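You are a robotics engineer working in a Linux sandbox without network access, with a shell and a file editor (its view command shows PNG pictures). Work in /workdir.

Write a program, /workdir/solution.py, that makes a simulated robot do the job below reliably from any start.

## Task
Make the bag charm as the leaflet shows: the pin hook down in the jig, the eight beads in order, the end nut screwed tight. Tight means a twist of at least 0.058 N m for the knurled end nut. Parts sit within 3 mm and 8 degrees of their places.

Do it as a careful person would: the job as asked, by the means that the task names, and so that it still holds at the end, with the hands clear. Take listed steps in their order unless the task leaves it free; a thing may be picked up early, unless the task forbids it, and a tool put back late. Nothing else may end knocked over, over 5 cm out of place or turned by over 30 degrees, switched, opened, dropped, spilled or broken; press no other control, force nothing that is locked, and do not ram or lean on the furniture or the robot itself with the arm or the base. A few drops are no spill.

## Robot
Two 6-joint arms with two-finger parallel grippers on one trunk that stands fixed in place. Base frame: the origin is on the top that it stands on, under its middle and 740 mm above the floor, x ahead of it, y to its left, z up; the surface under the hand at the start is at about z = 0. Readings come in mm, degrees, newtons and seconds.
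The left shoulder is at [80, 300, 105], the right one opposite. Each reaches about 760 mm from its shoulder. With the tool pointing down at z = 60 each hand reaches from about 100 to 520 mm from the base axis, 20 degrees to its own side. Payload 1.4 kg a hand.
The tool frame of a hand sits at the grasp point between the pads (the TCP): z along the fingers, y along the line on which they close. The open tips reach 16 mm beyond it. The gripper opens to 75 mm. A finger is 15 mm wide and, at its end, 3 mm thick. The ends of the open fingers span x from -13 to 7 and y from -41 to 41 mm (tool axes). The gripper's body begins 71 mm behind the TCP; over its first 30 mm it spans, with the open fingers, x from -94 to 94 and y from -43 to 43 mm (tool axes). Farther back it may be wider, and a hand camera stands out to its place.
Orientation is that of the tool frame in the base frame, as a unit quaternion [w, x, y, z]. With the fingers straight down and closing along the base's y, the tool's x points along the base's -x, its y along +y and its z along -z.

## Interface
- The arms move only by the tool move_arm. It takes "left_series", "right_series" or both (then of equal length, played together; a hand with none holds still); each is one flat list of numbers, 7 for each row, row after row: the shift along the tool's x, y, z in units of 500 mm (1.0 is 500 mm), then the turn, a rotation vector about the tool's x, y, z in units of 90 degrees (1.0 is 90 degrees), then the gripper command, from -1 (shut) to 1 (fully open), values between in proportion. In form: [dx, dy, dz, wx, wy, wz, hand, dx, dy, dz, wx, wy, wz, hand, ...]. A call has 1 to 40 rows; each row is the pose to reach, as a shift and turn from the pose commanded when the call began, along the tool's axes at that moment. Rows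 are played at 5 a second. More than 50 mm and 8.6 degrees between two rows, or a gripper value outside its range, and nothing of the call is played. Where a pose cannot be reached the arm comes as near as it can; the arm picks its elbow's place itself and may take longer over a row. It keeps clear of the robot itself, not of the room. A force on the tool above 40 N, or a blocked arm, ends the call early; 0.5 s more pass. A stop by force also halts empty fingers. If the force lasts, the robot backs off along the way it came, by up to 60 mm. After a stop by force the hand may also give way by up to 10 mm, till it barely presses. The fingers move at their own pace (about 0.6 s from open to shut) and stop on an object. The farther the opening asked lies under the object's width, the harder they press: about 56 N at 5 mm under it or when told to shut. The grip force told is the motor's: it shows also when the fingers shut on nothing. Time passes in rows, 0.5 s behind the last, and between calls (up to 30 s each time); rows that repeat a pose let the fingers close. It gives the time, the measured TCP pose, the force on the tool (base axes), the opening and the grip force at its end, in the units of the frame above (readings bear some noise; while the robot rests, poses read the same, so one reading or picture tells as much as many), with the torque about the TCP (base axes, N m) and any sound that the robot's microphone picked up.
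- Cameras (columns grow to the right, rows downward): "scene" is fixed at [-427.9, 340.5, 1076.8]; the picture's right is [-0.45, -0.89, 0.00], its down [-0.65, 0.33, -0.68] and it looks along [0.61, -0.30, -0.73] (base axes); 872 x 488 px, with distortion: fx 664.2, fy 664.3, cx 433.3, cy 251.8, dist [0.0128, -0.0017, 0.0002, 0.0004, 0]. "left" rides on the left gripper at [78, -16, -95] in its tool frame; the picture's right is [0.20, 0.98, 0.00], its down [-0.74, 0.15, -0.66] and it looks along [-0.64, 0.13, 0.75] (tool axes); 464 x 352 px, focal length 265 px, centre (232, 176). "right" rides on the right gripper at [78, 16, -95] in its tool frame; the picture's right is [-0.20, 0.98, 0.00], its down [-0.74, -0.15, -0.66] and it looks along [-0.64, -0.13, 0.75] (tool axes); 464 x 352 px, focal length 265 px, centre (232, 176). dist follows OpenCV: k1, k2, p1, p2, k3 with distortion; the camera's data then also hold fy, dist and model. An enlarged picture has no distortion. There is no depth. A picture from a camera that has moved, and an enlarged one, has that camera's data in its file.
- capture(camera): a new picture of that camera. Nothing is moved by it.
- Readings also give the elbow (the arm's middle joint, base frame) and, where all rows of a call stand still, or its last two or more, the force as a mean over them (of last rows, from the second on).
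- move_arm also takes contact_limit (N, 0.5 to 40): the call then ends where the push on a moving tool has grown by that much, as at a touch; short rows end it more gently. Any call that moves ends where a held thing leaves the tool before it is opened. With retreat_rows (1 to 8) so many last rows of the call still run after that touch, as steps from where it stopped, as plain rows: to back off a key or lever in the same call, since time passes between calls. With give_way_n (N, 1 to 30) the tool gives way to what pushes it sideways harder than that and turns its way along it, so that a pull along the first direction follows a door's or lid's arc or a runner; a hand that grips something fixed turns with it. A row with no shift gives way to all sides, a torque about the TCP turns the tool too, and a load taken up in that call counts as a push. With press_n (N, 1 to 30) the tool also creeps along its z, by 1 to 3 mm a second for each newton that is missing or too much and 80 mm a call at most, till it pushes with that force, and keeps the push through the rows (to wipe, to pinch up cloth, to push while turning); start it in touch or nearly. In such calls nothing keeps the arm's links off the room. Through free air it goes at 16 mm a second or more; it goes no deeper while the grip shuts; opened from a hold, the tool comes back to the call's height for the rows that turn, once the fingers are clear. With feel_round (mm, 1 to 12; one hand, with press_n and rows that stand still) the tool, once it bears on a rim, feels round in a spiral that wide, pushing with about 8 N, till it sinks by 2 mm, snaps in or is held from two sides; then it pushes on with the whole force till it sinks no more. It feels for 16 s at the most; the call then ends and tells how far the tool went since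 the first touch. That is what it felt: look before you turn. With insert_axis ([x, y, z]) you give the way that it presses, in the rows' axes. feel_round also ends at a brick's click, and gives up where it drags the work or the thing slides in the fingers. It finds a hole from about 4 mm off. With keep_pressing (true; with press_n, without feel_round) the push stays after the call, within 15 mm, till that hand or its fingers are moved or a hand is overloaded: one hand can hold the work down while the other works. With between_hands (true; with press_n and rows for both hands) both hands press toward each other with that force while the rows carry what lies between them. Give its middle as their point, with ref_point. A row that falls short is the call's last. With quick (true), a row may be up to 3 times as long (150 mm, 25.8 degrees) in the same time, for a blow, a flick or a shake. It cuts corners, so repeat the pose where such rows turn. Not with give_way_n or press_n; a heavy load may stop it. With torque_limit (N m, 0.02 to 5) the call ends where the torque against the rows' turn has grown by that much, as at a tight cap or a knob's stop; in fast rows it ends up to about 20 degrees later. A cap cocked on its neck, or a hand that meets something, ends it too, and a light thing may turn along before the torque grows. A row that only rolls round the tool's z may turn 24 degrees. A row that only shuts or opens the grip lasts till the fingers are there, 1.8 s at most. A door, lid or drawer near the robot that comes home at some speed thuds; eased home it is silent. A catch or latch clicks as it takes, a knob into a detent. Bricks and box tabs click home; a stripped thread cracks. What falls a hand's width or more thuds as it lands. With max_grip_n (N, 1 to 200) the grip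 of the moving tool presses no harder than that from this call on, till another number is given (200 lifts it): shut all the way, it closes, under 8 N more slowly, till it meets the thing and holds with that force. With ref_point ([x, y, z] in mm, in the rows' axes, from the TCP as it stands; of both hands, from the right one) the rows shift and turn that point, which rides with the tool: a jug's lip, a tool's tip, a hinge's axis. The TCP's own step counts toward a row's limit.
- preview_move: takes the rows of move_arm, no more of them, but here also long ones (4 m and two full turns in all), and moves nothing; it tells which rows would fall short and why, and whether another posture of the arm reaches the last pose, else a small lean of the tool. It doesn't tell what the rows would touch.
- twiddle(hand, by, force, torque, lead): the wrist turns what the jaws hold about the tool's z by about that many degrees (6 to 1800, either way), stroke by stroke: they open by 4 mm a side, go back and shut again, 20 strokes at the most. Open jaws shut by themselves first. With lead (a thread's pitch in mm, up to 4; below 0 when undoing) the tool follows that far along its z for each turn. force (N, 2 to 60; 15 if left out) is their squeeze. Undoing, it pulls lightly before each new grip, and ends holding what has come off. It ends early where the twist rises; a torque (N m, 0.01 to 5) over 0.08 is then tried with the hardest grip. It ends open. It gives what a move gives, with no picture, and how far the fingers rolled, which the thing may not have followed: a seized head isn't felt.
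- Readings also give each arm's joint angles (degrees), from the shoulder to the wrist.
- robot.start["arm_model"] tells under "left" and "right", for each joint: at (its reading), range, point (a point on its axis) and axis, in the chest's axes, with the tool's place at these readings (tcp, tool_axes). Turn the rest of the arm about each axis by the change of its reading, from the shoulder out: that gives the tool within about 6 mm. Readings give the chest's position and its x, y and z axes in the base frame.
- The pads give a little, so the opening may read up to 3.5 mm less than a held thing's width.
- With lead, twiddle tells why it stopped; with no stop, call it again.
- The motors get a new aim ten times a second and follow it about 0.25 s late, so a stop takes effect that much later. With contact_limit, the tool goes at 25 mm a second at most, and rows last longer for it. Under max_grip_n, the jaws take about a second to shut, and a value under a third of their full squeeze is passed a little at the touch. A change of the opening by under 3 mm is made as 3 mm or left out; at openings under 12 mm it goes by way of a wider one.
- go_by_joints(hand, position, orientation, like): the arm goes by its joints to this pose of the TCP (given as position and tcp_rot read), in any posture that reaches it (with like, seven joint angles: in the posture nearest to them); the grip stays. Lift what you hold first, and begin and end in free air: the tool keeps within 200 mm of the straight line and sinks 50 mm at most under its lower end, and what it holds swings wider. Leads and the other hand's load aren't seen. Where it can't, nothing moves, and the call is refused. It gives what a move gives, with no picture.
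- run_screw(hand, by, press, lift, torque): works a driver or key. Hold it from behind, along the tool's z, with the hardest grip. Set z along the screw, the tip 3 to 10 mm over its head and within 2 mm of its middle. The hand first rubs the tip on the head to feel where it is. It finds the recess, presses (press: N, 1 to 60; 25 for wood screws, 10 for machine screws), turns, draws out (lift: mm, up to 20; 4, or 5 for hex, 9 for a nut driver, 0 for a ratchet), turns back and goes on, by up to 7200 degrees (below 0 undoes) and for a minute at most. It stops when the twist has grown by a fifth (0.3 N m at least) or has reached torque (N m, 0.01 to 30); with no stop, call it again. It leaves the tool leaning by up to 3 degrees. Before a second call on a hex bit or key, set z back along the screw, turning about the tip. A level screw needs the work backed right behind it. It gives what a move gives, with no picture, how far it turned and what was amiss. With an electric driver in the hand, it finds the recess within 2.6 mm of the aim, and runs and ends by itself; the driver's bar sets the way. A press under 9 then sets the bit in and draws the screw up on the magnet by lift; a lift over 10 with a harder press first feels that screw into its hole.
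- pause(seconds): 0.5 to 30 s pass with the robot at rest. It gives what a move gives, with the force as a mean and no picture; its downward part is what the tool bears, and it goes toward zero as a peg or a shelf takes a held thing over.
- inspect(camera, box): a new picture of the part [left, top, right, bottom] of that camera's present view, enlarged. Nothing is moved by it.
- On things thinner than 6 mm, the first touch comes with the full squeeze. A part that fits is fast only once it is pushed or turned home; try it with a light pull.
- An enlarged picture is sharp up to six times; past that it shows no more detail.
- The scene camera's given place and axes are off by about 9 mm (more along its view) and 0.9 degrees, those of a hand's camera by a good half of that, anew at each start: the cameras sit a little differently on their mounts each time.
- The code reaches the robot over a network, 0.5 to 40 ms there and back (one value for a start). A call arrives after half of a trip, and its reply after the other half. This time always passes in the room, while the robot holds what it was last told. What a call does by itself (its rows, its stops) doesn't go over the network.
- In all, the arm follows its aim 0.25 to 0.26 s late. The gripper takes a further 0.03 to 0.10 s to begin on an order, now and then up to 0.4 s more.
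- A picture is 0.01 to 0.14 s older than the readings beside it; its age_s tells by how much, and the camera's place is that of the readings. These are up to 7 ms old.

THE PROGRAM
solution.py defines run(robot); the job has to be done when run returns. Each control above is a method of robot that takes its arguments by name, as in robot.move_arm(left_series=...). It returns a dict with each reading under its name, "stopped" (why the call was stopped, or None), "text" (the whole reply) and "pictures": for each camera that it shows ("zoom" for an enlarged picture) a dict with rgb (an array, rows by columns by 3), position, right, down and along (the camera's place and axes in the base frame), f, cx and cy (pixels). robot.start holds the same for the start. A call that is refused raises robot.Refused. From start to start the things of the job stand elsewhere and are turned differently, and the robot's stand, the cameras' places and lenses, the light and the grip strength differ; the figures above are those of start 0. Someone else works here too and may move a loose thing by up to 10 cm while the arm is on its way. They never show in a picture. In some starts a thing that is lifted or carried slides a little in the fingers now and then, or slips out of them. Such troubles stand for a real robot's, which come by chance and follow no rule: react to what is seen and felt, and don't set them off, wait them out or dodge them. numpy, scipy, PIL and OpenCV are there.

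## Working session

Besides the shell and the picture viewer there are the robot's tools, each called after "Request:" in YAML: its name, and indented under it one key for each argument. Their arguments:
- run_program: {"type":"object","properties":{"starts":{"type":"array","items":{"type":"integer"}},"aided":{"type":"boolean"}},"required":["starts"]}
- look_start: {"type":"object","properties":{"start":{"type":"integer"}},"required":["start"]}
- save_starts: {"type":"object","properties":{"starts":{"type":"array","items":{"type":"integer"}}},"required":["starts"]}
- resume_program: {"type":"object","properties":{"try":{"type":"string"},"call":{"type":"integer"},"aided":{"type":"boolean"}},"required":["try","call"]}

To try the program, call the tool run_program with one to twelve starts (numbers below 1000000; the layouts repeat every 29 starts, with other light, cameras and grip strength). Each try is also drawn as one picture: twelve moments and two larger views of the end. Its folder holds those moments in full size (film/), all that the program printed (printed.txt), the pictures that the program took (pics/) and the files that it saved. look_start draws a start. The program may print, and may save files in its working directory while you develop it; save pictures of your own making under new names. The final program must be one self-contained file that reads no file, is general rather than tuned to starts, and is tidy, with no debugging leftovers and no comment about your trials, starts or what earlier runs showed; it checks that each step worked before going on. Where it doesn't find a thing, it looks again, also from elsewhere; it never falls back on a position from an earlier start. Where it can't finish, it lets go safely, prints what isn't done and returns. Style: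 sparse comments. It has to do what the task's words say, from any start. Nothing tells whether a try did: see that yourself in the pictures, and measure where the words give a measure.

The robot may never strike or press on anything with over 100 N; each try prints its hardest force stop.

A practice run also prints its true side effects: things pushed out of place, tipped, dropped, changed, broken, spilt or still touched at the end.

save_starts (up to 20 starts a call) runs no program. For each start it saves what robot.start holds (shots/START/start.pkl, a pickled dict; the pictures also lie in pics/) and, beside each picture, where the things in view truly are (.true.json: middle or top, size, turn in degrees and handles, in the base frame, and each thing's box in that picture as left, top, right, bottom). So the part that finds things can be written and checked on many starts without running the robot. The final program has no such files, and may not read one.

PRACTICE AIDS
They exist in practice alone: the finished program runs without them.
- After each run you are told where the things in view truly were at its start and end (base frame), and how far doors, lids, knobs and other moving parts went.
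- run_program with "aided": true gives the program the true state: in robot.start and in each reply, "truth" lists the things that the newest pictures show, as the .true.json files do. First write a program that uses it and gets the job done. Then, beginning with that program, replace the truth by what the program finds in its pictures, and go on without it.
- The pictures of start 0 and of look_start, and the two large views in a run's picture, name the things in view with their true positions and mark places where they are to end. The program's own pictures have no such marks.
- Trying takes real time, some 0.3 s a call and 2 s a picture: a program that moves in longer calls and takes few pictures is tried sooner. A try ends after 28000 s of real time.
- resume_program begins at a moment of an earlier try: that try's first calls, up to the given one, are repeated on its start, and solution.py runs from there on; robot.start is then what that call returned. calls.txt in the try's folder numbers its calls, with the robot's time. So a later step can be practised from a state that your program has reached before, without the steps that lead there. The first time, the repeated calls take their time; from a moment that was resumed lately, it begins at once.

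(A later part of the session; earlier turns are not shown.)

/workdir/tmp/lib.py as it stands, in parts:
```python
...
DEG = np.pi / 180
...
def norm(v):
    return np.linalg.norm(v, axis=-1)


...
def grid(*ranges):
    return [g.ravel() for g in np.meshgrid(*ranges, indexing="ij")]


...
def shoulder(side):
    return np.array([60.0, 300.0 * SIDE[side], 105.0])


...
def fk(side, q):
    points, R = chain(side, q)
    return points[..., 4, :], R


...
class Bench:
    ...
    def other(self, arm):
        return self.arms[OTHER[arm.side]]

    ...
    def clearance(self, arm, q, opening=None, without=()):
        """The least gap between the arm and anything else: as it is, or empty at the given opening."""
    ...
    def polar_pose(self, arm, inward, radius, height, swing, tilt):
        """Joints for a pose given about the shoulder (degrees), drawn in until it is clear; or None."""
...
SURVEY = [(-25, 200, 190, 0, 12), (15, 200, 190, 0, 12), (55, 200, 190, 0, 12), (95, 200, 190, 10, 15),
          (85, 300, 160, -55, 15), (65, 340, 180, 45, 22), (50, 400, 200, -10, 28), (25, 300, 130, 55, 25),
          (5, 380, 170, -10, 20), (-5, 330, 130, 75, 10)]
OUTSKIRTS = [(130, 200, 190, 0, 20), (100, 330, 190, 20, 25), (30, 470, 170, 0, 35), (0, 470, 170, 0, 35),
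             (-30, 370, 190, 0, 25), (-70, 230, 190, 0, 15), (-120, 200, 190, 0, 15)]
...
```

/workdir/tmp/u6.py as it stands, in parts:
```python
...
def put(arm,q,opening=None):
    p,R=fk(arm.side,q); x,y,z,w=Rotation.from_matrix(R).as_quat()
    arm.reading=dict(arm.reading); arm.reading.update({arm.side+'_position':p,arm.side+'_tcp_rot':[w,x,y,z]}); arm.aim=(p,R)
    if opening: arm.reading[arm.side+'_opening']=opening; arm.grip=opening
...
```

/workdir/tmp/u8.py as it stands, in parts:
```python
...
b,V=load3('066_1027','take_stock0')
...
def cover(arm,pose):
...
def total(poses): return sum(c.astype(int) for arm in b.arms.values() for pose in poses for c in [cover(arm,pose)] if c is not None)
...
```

View /workdir/tmp/o.png

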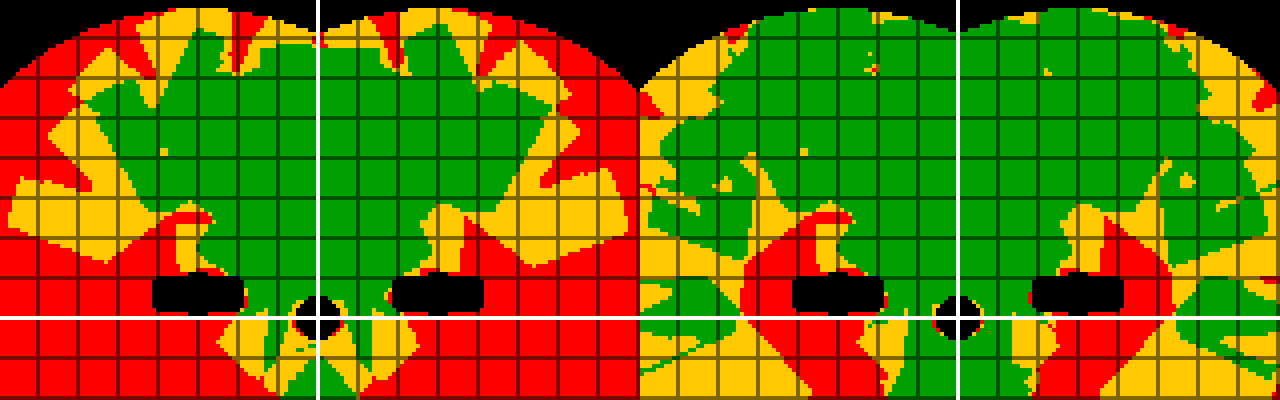

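```bash
cd /workdir && cat > tmp/u9.py <<'E'
from u6 import *
j2,j3,j4,j5,j6=grid(np.arange(-70,21,10),np.arange(35,166,10),np.arange(-60,81,20),[-60,-30,0,30,60],[-90,0,90])
best=[]
J1=np.arange(-125,61,12)
Q=np.stack([0*j2,j2,j3,j4,j5,j6],1).astype(float)
put(L,b.polar_pose(L,-60,190,190,0,15),75.)
worst=np.full(len(Q),99.)
for a in [-65,-41,-89,-113,-17,-125,20,60]:
    ok=np.flatnonzero(worst>8); q=Q[ok].copy(); q[:,0]=a
    for k in range(0,len(ok),1500): worst[ok[k:k+1500]]=np.minimum(worst[ok[k:k+1500]],b.clearance(L,q[k:k+1500]*DEG))
print((worst>8).sum())
for i in np.argsort(-worst)[:25]: print(Q[i],worst[i].round(),fk('left',Q[i]*DEG)[0].round())
i=np.flatnonzero((Q[:,4]==0)&(Q[:,5]==0)); 
for i in i[np.argsort(-worst[i])[:12]]: print('plain',Q[i],worst[i].round(),fk('left',Q[i]*DEG)[0].round())
E
python tmp/u9.py > tmp/a.txt 2>&1 &
cat > tmp/u10.py <<'E'
from u8 import *
c=total(SURVEY+OUTSKIRTS); W=np.where(x>40,1,np.where(x>-80,0.3,0.05))*reach*(y>0)*np.where(c==0,1,np.where(c==1,0.1,0))*(norm(P-shoulder('left'))<330)
arm=b.arms['left']; C={}
for pose in itertools.product((20,0,-20,-40,-60,-90,-120),(200,260,320),(130,190),(-90,-60,0,60,90),(-25,-10,10)):
    put(b.other(arm),b.polar_pose(b.other(arm),-60,190,190,0,15),75.)
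    k=cover(arm,pose)
    if k is not None: C[pose]=(k,(arm.joints/DEG).round(),b.clearance(arm,arm.joints).round(),arm.pose[0].round())
print(W.sum(),len(C))
for n in range(3):
    top=sorted(C,key=lambda p:-(W*C[p][0]).sum())[:8]
    for p in top: print(n,p,(W*C[p][0]).sum().round(),*C[p][1:])
    W=W*~C[top[0]][0]
E
python tmp/u10.py; wait; cat tmp/a.txt
```

```text
right [ 68.   5.  82.  63. -12. -17.]
427.205 300
0 (-60, 200, 130, -90, -25) 283.0 [ 92.  -6. 117.  79.  20. -57.] 102.0 [160. 473. 130.]
0 (-40, 200, 130, -90, -25) 276.0 [ 72.  -7. 118.  79.  20. -57.] 102.0 [213. 429. 130.]
0 (-40, 200, 130, -90, -10) 273.0 [ 63. -14. 117.  77.   8. -68.] 102.0 [213. 429. 130.]
0 (-40, 200, 130, -90, 10) 268.0 [ 47. -19. 117.  77. -11. -84.] 102.0 [213. 429. 130.]
0 (-90, 200, 130, 90, 10) 265.0 [ 89. -17. 116.  77.   8.  88.] 102.0 [ 60. 500. 130.]
0 (-60, 200, 130, -90, -10) 262.0 [ 83. -13. 117.  76.   8. -68.] 102.0 [160. 473. 130.]
0 (-20, 200, 130, -60, 10) 261.0 [ 25. -19. 118.  72.  -9. -56.] 102.0 [248. 368. 130.]
0 (-20, 200, 130, -90, 10) 255.0 [ 26. -19. 118.  77. -11. -85.] 102.0 [248. 368. 130.]
1 (0, 200, 130, -90, 10) 69.0 [  5. -19. 118.  77. -10. -87.] 102.0 [260. 300. 130.]
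1 (-20, 260, 130, -90, -10) 68.0 [ 37.  -3. 108.  74.   9. -74.] 102.0 [304. 389. 130.]
1 (0, 200, 130, -90, -10) 67.0 [ 21. -15. 119.  77.   9. -70.] 102.0 [260. 300. 130.]
1 (20, 200, 130, -90, 10) 64.0 [-16. -19. 118.  77. -10. -88.] 102.0 [248. 232. 130.]
1 (0, 260, 130, -90, 10) 62.0 [  4.  -6. 108.  74. -10. -88.] 102.0 [320. 300. 130.]
1 (20, 200, 130, -90, -10) 61.0 [  0. -15. 119.  77.   9. -71.] 102.0 [248. 232. 130.]
1 (-20, 200, 130, -90, 10) 61.0 [ 26. -19. 118.  77. -11. -85.] 102.0 [248. 368. 130.]
1 (-120, 200, 130, -90, 10) 60.0 [127. -16. 114.  75. -12. -84.] 102.0 [-40. 473. 130.]
2 (-120, 200, 130, -90, 10) 52.0 [127. -16. 114.  75. -12. -84.] 102.0 [-40. 473. 130.]
2 (-120, 260, 130, -90, 10) 46.0 [126.  -3. 103.  74. -12. -86.] 102.0 [-70. 525. 130.]
2 (-120, 200, 130, -60, -10) 44.0 [137.  -4. 107.  78.   5. -44.] 102.0 [-40. 473. 130.]
2 (-120, 200, 190, -60, 10) 42.0 [126. -13.  99.  84. -10. -55.] 131.0 [-40. 473. 190.]
2 (-120, 200, 130, -90, -10) 39.0 [142. -11. 114.  76.   8. -69.] 102.0 [-40. 473. 130.]
2 (-120, 200, 130, -60, 10) 39.0 [126. -16. 114.  70. -10. -54.] 102.0 [-40. 473. 130.]
2 (-120, 260, 130, -90, -10) 38.0 [138.   1. 103.  74.   8. -74.] 102.0 [-70. 525. 130.]
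2 (-90, 200, 130, -90, 10) 35.0 [ 98. -17. 116.  76. -12. -84.] 102.0 [ 60. 500. 130.]
right [ 68.   5.  82.  63. -12. -17.]
865
[  0.   0.  35. -60.   0.   0.] 99.0 [110. 300. 840.]
[  0. -20.  75. -60. -60. -90.] 99.0 [139. 422. 737.]
[  0.   0.  35. -40. -30.  90.] 99.0 [154. 421. 799.]
[  0. -30.  95. -60. -30.  90.] 99.0 [162. 421. 687.]
[  0. -30.  95. -60.   0.  90.] 99.0 [166. 344. 731.]
[  0. -30.  95. -60.   0. -90.] 99.0 [166. 256. 731.]
[  0. -10.  55. -60.  60.  90.] 99.0 [114. 178. 769.]
[  0. -20.  75. -60. -60.  90.] 99.0 [146. 466. 661.]
[  0.   0.  35. -40. -60.  90.] 99.0 [161. 466. 723.]
[  0. -30.  85. -40. -30. -90.] 99.0 [176. 345. 755.]
[  0. -30.  85. -40. -60.  90.] 99.0 [145. 466. 638.]
[  0. -30.  85. -40. -30.  90.] 99.0 [165. 421. 713.]
[  0. -20.  75. -60. -30.  90.] 99.0 [139. 421. 738.]
[  0. -20.  75. -60. -30. -90.] 99.0 [135. 345. 782.]
[  0. -20.  75. -60.   0. -90.] 99.0 [135. 256. 782.]
[  0. -30.  85. -40.   0. -90.] 99.0 [176. 256. 755.]
[  0. -10.  55. -60. -60.  90.] 99.0 [134. 466. 696.]
[  0. -20.  75. -60.  30.  90.] 99.0 [135. 255. 782.]
[  0. -20.  75. -60.  30. -90.] 99.0 [139. 179. 738.]
[  0. -20.  75. -60.   0.  90.] 99.0 [135. 344. 782.]
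[  0.   0.  35. -60. -30.  90.] 99.0 [ 89. 421. 782.]
[  0. -30.  85. -40.  30.  90.] 99.0 [176. 255. 755.]
[  0. -30.  85. -40.   0.  90.] 99.0 [176. 344. 755.]
[  0. -10.  45. -20. -60. -90.] 99.0 [176. 422. 789.]
[  0. -10.  45. -20. -30. -90.] 99.0 [188. 345. 832.]
plain [  0.   0.  35. -60.   0.   0.] 99.0 [110. 300. 840.]
plain [  0. -10.  55. -60.   0.   0.] 67.0 [145. 300. 824.]
plain [  0. -20.  65. -40.   0.   0.] 59.0 [185. 300. 804.]
plain [  0. -20.  55.   0.   0.   0.] 58.0 [255. 300. 760.]
plain [  0. -10.  45. -40.   0.   0.] 56.0 [148. 300. 843.]
plain [  0. -40.  95. -20.   0.   0.] 56.0 [250. 300. 669.]
plain [  0. -20.  75. -60.   0.   0.] 45.0 [179. 300. 786.]
plain [  0. -30.  85. -40.   0.   0.] 45.0 [219. 300. 744.]
plain [  0. -10.  35.  20.   0.   0.] 45.0 [284. 300. 751.]
plain [  0. -30.  75.   0.   0.   0.] 40.0 [280. 300. 688.]
plain [  0. -40. 105. -40.   0.   0.] 39.0 [248. 300. 664.]
plain [  0. -10.  35.   0.   0.   0.] 38.0 [225. 300. 812.]
```

```bash
cd /workdir; ls; wc -l src/*.py; cat build.sh
```

```text
__pycache__
build.sh
out.txt
pics
runs
shots
solution.py
src
start0
tile.py
tmp
   194 src/arm.py
   114 src/calib.py
   105 src/dev.py
    37 src/devlib.py
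     4 src/entry.py
    48 src/exp1.py
    29 src/exp10.py
    39 src/exp11.py
    32 src/exp12.py
    26 src/exp13.py
    14 src/exp14.py
    22 src/exp15.py
    13 src/exp16.py
    13 src/exp17.py
    19 src/exp18.py
    15 src/exp19.py
    23 src/exp2.py
    37 src/exp3.py
    24 src/exp4.py
    26 src/exp5.py
    24 src/exp6.py
    16 src/exp7.py
    25 src/exp8.py
    38 src/exp9.py
    15 src/exp_far.py
    19 src/exp_peg.py
    18 src/exp_tight.py
   295 src/find.py
    61 src/full.py
   736 src/job.py
   157 src/kin.py
    91 src/kin0.py
   306 src/plan.py
   343 src/scene.py
   328 src/shapes.py
   127 src/survey.py
   269 src/vision.py
    98 src/world.py
  3800 total
#!/bin/bash
# build.sh out extra...
out=$1; shift
cat $(for m in kin world arm vision shapes calib scene survey find plan job; do [ -f src/$m.py ] && echo src/$m.py; done) "$@" > $out
```

```bash
cd /workdir; cat src/survey.py; cat tmp/u10.py; cat tmp/u8.py
```

```text
# -------------------------------------------------------------- the survey

# inward turn, radius, height, swing and tilt of the poses that each arm looks from
SURVEY = [(-25, 200, 190, 0, 12), (15, 200, 190, 0, 12), (55, 200, 190, 0, 12), (95, 200, 190, 10, 15),
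          (85, 300, 160, -55, 15), (65, 340, 180, 45, 22), (50, 400, 200, -10, 28), (25, 300, 130, 55, 25),
          (5, 380, 170, -10, 20), (-5, 330, 130, 75, 10)]
OUTSKIRTS = [(130, 200, 190, 0, 20), (100, 330, 190, 20, 25), (30, 470, 170, 0, 35), (0, 470, 170, 0, 35),
             (-30, 370, 190, 0, 25), (-70, 230, 190, 0, 15), (-120, 200, 190, 0, 15)]


def scene_tiles(bench):
    return [bench.zoom(bench.scene, uv, 2.7) for uv in itertools.product((145, 436, 727), (81, 244, 407))]


def look_round(bench, poses):
    """Yields the view from each of these poses of each arm."""
    for arm in bench.arms.values():
        bench.park(bench.other(arm))
        for pose in poses:
            q = bench.polar_pose(arm, *pose)
            if q is not None:
                bench.travel(arm, q, grip=75)
                yield bench.capture(arm)
    bench.park(arm)


def gather_views(bench):
    """Wide views, close-ups of beads and fingertip sightings from all three cameras."""
    wide, close, tips = scene_tiles(bench), [], []
    for number, view in enumerate(look_round(bench, SURVEY)):
        arm = view.camera
        wide.append(view)
        spots = [uv for _, uv, _ in colour_blobs(view, bench.hidden(view))]
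        close += [bench.zoom(arm, uv, 6) for uv in spots if norm(view.on_level(uv, 10) - view.eye) < 480]
        for sign in (-1, 1) if number % 3 == 1 else ():
            p, R = arm.pose
            tips.append(fingertip(bench.close_up(arm, p + R @ [4, sign * 39, 12], 20), sign))
    return wide, close, [tip for tip in tips if tip]


def upright_poses(kind, p):
    return [(p, spin(2, yaw * DEG)) for yaw in (range(0, 90, 10) if kind.square else [0])]


def calibrate(bench, wide, close, tips):
    """Calibrates the arms and cameras on the beads, and gives those."""
    blobs = [(view, name, uv) for view in wide for name, uv, _ in colour_blobs(view, bench.hidden(view))]
    beads = calibrate_roughly(bench.cameras, blobs, tips)
    for reach in (6, 2):
        sightings = []
        for view in close + [view for view in wide if view.camera is bench.scene]:
            view.update()
            for kind, mark in beads:
                p = mark.place
                if view.inside(view.project(p), 12 * view.f / view.depth(p)):
                    fit = search(view, kind.shape, upright_poses(kind, p), reach, [6, 6, 6, 0.01, 0.01, 1], count=2)
                    if fit and fit.score > 0.38:
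                        sightings.append(Sighting(view, mark, view.project(fit.p), 0.5))
            view.fields.clear()
        for kind, mark in beads:
            mark.level, mark.doubt = rest_level(kind, mark.place[2] - 2), 0.5
        if len(sightings) < 12:
            raise Trouble("too few beads are in view to calibrate on")
        adjust(bench.cameras, sightings, tips)
    for view in wide + close:
        view.update()
    return [Part(kind, (mark.place, np.eye(3))) for kind, mark in beads if any(s.target is mark for s in sightings)]


def fit_fixture(views, masks, shape, pose):
    def shows(view, mask):
        uv = view.project(pose[0] + 15 * UP)
        return view.inside(uv, 20) and not mask[int(uv[1]), int(uv[0])] and 50 < view.depth(pose[0]) < 2 * view.f

    views = [view for view, mask in zip(views, masks) if shows(view, mask)]
    return Fit(views, shape, Fit(views, shape, pose, LYING_FLAT, reach=7).pose, LYING_FLAT, reach=2.5)


def woodiness(mosaic):
    colours = mosaic.colours
    return np.clip(-4 * (colours[..., 1] + colours[..., 2]), 0, 1) * is_tint(colours, "wood", 0.3) * (colours[..., 0] > -0.2)


def clutter_map(bench, mosaic):
    """Distances to the large unknown things: where no view shows bare table."""
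    flat = mosaic.places * [1, 1, 0]
    known = [to_fixture(flat, *fixture) for fixture in bench.fixtures()] + [to_feet(flat) - 10]
    unknown = (mosaic.seen & ~mosaic.bare & (np.min(known, 0) > 8)).astype(np.uint8)
    large = cv2.morphologyEx(unknown, cv2.MORPH_OPEN, cv2.getStructuringElement(cv2.MORPH_ELLIPSE, (13, 13)))
    return np.maximum(cv2.distanceTransform(1 - large, cv2.DIST_L2, 5) * mosaic.CELL - 10, 0)


def find_fixtures(bench, views):
    """Finds the leaflet, the boards, the jig, the pin's rest and the clutter."""
    bench.note_leaflet(views, 15.0)
    masks = [bench.hidden(view) for view in views]
    low, high = Mosaic(views, masks, 9), Mosaic(views, masks, JIG_TOP)

    def best(found, shape):
        fits = [fit_fixture(views, masks, shape, pose) for _, pose in found]
        return sorted([fit for fit in fits if fit.score > 0.2], key=lambda fit: -fit.score)

    jigs = best(high.rectangles(woodiness(high), JIG_HALF, 3), JIG)
    if not jigs:
        raise Trouble("the jig was not found")
    bench.jig = jigs[0].pose
    grey = is_tint(low.colours, "grey", 0.17) & (low.colours[..., 0] > 0)
    bench.boards = [fit.pose for fit in best(low.rectangles(grey, BOARD_HALF, 3), BOARD)[:2]]
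    wood = woodiness(low) * (to_fixture(low.places, bench.jig, JIG_BOXES) > 12)
    bench.rest = next((fit.pose for fit in best(low.rectangles(wood, REST_HALF, 2), REST)), None)
    bench.clutter = clutter_map(bench, low)
    for view in views:
        view.fields.clear()


def survey(bench):
    first = bench.zoom(bench.scene, (0, 0), 1)
    bench.note_leaflet([first], 70.0)
    for arm in bench.arms.values():
        bench.park(arm)
    bench.note_leaflet([first, bench.zoom(bench.scene, (0, 0), 1)], 70.0)
    wide, close, tips = gather_views(bench)
    bench.parts = calibrate(bench, wide, close, tips)
    bench.views = wide
    find_fixtures(bench, wide)
from u8 import *
c=total(SURVEY+OUTSKIRTS); W=np.where(x>40,1,np.where(x>-80,0.3,0.05))*reach*(y>0)*np.where(c==0,1,np.where(c==1,0.1,0))*(norm(P-shoulder('left'))<330)
arm=b.arms['left']; C={}
for pose in itertools.product((20,0,-20,-40,-60,-90,-120),(200,260,320),(130,190),(-90,-60,0,60,90),(-25,-10,10)):
    put(b.other(arm),b.polar_pose(b.other(arm),-60,190,190,0,15),75.)
    k=cover(arm,pose)
    if k is not None: C[pose]=(k,(arm.joints/DEG).round(),b.clearance(arm,arm.joints).round(),arm.pose[0].round())
print(W.sum(),len(C))
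for n in range(3):
    top=sorted(C,key=lambda p:-(W*C[p][0]).sum())[:8]
    for p in top: print(n,p,(W*C[p][0]).sum().round(),*C[p][1:])
    W=W*~C[top[0]][0]
from ds import *
from u6 import put
b,V=load3('066_1027','take_stock0')
b.leaflet=(np.array([1500.,0,0]),-np.pi/2); b.jig=None; b.boards=[]; b.parts=[]; b.rest=None; b.clutter=b.clutter*0+99
x,y=np.meshgrid(np.arange(-200,800,10.),np.arange(-800,800,10.),indexing='ij'); P=np.dstack([x,y,0*x+9])
def cover(arm,pose):
    put(b.other(arm),b.polar_pose(b.other(arm),-60,190,190,0,15),75.)
    q=b.polar_pose(arm,*pose)
    if q is None: return None
    put(arm,q,75.)
    pic=dict(b.robot.start['pictures'][arm.side]); eye,axes=arm.camera_pose(q)
    v=V[9 if arm.side=='left' else 56]; v=[u for u in V if u.camera is arm and u.f<300][0]
    v.joints=q; v.hands=[(a,a.joints,75.) for a in b.arms.values()]; v.update()
    m=b.robot_mask(v); uv=v.project(P.reshape(-1,3)).reshape(x.shape+(2,)); d=norm(P-v.eye)
    ok=v.inside(uv,12)&((P-v.eye)@v.axes[:,2]>50)&((v.eye[2]-9)/d>0.45)&(d<520)
    ok[ok]=~cv2.dilate(m.astype(np.uint8),np.ones((13,13)))[tuple(uv[ok].astype(int).T[::-1])].astype(bool)
    return ok
def total(poses): return sum(c.astype(int) for arm in b.arms.values() for pose in poses for c in [cover(arm,pose)] if c is not None)
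reach=(np.minimum(*[norm(P-shoulder(s)) for s in SIDE])<720)&(to_feet(P)>8)
def paint(c):
    im=np.zeros(x.shape+(3,),np.uint8); im[reach]=(0,0,255); im[reach&(c==1)]=(0,200,255); im[reach&(c>1)]=(0,160,0)
    im[(x%100==0)|(y%100==0)]//=2; im[(x==0)|(y==0)]=255
    return cv2.resize(im[::-1,::-1],None,fx=4,fy=4,interpolation=cv2.INTER_NEAREST)
if __name__=='__main__':
    cv2.imwrite('tmp/o.png',np.hstack([paint(total(SURVEY)),paint(total(SURVEY+OUTSKIRTS))]))
```

```bash
cd /workdir; cat src/world.py; cat src/exp_far.py; cat tmp/u7.py; cat tmp/u5.py
```

```text
# --------------------------------------------------------------- obstacles

LEAFLET_WIDTH, LEAFLET_LENGTH, LEAFLET_LEAN = 420.0, 297.0, 27 * DEG
# the camera mast and the arms' feet, as rods with a radius
POSTS = [(0 * UP, 44 * UP, 48), (0 * UP, np.array([-90.0, 0, 700]), 36)]
POSTS += [(shoulder(side) * [1, 1, 0], shoulder(side), 48) for side in SIDE]


def hand_spheres(side, opening):
    """The gripper as rows of x, y, z and radius in the tool's axes."""
    finger = [(14.4, (-3.5, 0.5, 4.4), 1.6), (10, (-7, -1, 4.6), 1.9), (5, (-11.5, -3.5, 4.6), 2.2),
              (-1, (-16, -6, 4.3), 2.6), (-8, (-20, -8, 3.5), 3.5), (-17, (-23, -10, 2), 6),
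              (-30, (-30, -15, 0), 9), (-48, (-44, -23, -2), 13), (-64, (-84, -63, -33, -3), 13)]
    rows = [(x, s * (opening / 2 + r), z, r) for z, xs, r in finger for x in xs for s in (-1, 1)]
    rows += [(x, y, -86, 19) for x in (-77, -55, -33, -11) for y in (-26, 0, 26)]
    rows += [(-44, 0, -120, 34), (-44, 0, -166, 42), (85, -17 * SIDE[side], -104, 17),
             (50, -11 * SIDE[side], -110, 11), (15, -7 * SIDE[side], -115, 11)]
    return np.array(rows, float)


def arm_spheres(points, R, hand):
    """Centres and radii of spheres that cover an arm: the hand's, those of the wrist's motor, and ten on the links."""
    upper, fore, wrist = np.moveaxis(np.diff(points[..., :4, None, :], axis=-3), -3, 0)
    outward = unit(np.cross(wrist, np.cross(upper, fore)))
    centres = [points[..., 4:, :] + hand[:, :3] @ np.swapaxes(R, -1, -2),
               points[..., 3:4, :] + np.array([[42], [72]]) * outward - 0.05 * wrist]
    radii = [hand[:, 3], [34, 34]]
    for link, shares, radius in ((2, (0, 0.5), 44), (1, (0, 0.2, 0.4, 0.6, 0.8), 44), (0, (0.3, 0.55, 0.8), 38)):
        a, b = points[..., link:link + 1, :], points[..., link + 1:link + 2, :]
        centres.append(a + np.array(shares)[:, None] * (b - a))
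        radii.append([radius] * len(shares))
    return np.concatenate(centres, -2), np.concatenate(radii)


def to_box(points, centre, yaw, half):
    d = np.abs((points - centre) @ spin(2, yaw)) - half
    return norm(np.maximum(d, 0)) + np.minimum(d.max(-1), 0)


def to_rod(points, a, b, radius):
    along = np.clip((points - a) @ (b - a) / max((b - a) @ (b - a), 1e-9), 0, 1)
    return norm(points - a - along[..., None] * (b - a)) - radius


def to_feet(points, plate=20.0):
    plates = [to_box(points, shoulder(side) * [1, 1, 0], 0.0, np.array([37, 102, plate])) for side in SIDE]
    return np.min(plates + [to_rod(points, *post) for post in POSTS], 0)


def to_leaflet(points, foot, yaw):
    """The leaflet's lower edge runs along its x through foot; it leans back toward its y."""
    x, y, z = np.moveaxis((points - foot) @ spin(2, yaw), -1, 0)
    d = np.stack([z * np.sin(LEAFLET_LEAN) - y * np.cos(LEAFLET_LEAN), np.abs(x) - LEAFLET_WIDTH / 2,
                  z - LEAFLET_LENGTH * np.cos(LEAFLET_LEAN)], -1)
    return norm(np.maximum(d, 0)) + np.minimum(d.max(-1), 0)


def find_path(start, goal, clearance, margin):
    """Joint-space corners of a short way that keeps the margin, except near its ends; None if there is none."""
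    ends = clearance(np.array([start, goal])) - 1.0
    low, high = np.array([[-140, -68, 35, -80, -70, -100], [140, 100, 166, 80, 70, 100]]) * DEG

    def free_share(a, b):
        q = np.linspace(a, b, int(np.abs(b - a).sum() / ((3 if ends.min() > 9 else 1.5) * DEG)) + 2)
        away = np.maximum(np.abs(q[:, None] - [start, goal]).max(2) - DEG, 0)
        return max(np.cumprod(clearance(q) >= np.minimum(margin, (ends + 140 * away).min(1))).sum() - 1, 0) / (len(q) - 1)

    def raised(q, by):
        return np.clip(q + by * np.array([0, -1.0, 0.2, 0.3, 0, 0]), low, high)

    def grow(tree, target):
        """Extends the nearest of the tree's ways toward the target; tells whether it got there."""
        way = min(tree, key=lambda way: norm(way[-1] - target))
        share = free_share(way[-1], target)
        if share == 1 or share * norm(target - way[-1]) > 4 * DEG:
            tree.append(way + [target if share == 1 else way[-1] + 0.8 * share * (target - way[-1])])
        return share == 1

    def shortened(path):
        far = next((i for i in range(len(path) - 1, 1, -1) if free_share(path[0], path[i]) == 1), 1)
        return path[:1] + (shortened(path[far:]) if far + 1 < len(path) else path[-1:])

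    ways = [[]]
    for by in np.array([6, 12, 20, 30, 45]) * DEG:
        ways += [[raised((start + goal) / 2, by)], [raised(start, by), raised(goal, by)]]
    for path in ([start, *vias, goal] for vias in ways):
        if all(free_share(a, b) == 1 for a, b in zip(path, path[1:])):
            return path
    rng, trees = np.random.default_rng(0), ([[start]], [[goal]])
    for attempt in range(300):
        tree, other = trees[::-1] if attempt % 2 else trees
        size, spread = len(tree), rng.uniform(5, 30) * DEG
        grow(tree, raised(tree[rng.integers(size)][-1] + rng.normal(0, spread, 6), spread / 2))
        if len(tree) > size and grow(other, tree[-1][-1]):
            return shortened(trees[0][-1] + trees[1][-1][-2::-1])
    return None
CAP=1300
def experiment(b):
    take_stock(b)
    far=[p for p in b.parts if p.kind.name=='white' and p.p[0]>650]
    if far:
        for p in b.parts:
            if p.kind.name=='white' and p is not far[0]: p.kind=KINDS['pink']
        globals()['steps_left']=lambda b: [("the pin", stand_pin),('white',lambda b: thread(b,KINDS['white']))][len(b.charm()):]
        b.tight=True
        say('WORK',work(b))
    else:
        for p in b.parts:
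            if p.kind.name=='gold': say('EXAMINE',examine(b,p))
        if sum(p.kind.name=='gold' for p in b.parts)<2: find_part(b,KINDS['gold'],None)
trace_calls('candidates')
from u6 import *
for pose in ((-60,190),(-80,190),(-30,190),(0,190),(30,190)):
    q0=b.polar_pose(L,pose[0],pose[1],190,0,15)
    if q0 is None: continue
    put(L,q0,75.)
    for ease in (1,9):
        t=time.time(); m,clear,q=b.viewpoint(L,middle,merit,(190,240,300,370,440),b.charm(),12.,ease)
        eye=L.camera_pose(q)[0]
        w=b.way(L,q,11)
        print(pose,ease,'-> merit %.2f'%m,round(clear,2),(q/DEG).round(),'eye',eye.round(),'aside %.2f'%asideness(unit(eye-middle),[ray]),'way',w and len(w),'%.0fs'%(time.time()-t))
from ds import *
for d in sorted(glob.glob('/workdir/runs/0[3-6]*_start*/log.pkl')):
    name=d.split('/')[-2]; s=int(name.split('start')[1])
    if s%29!=11: continue
    try: b,V=load3(name.replace('start',''),'take_stock0')
    except Exception as e: print(name,e); continue
    for part in [p for p in b.parts if p.p[0]>650]:
        part.p[2]=part.kind.height/2
        for side,arm in b.arms.items():
            for anyhow in (False,True):
                G=sorted(grasps(b,arm,part,anyhow,()),key=lambda o:-o[0])
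                if not G: continue
                E=np.array([arm.reach(*g.tool(*part.pose))[0][2]/DEG for m,g in G]); i=E.argmax()
                t=lambda g: (np.arccos(-g.tool(*part.pose)[1][2,2])/DEG).round()
                print(name,part.kind.name,part.p.round(),side,anyhow,len(G),'best merit %.2f elbow %.0f tilt %.0f d%.0f'%(G[0][0],E[0],t(G[0][1]),G[0][1].p[2]),'| max elbow %.0f merit %.2f tilt %.0f d%.0f open %.0f'%(E[i],G[i][0],t(G[i][1]),G[i][1].p[2],G[i][1].opening))
```

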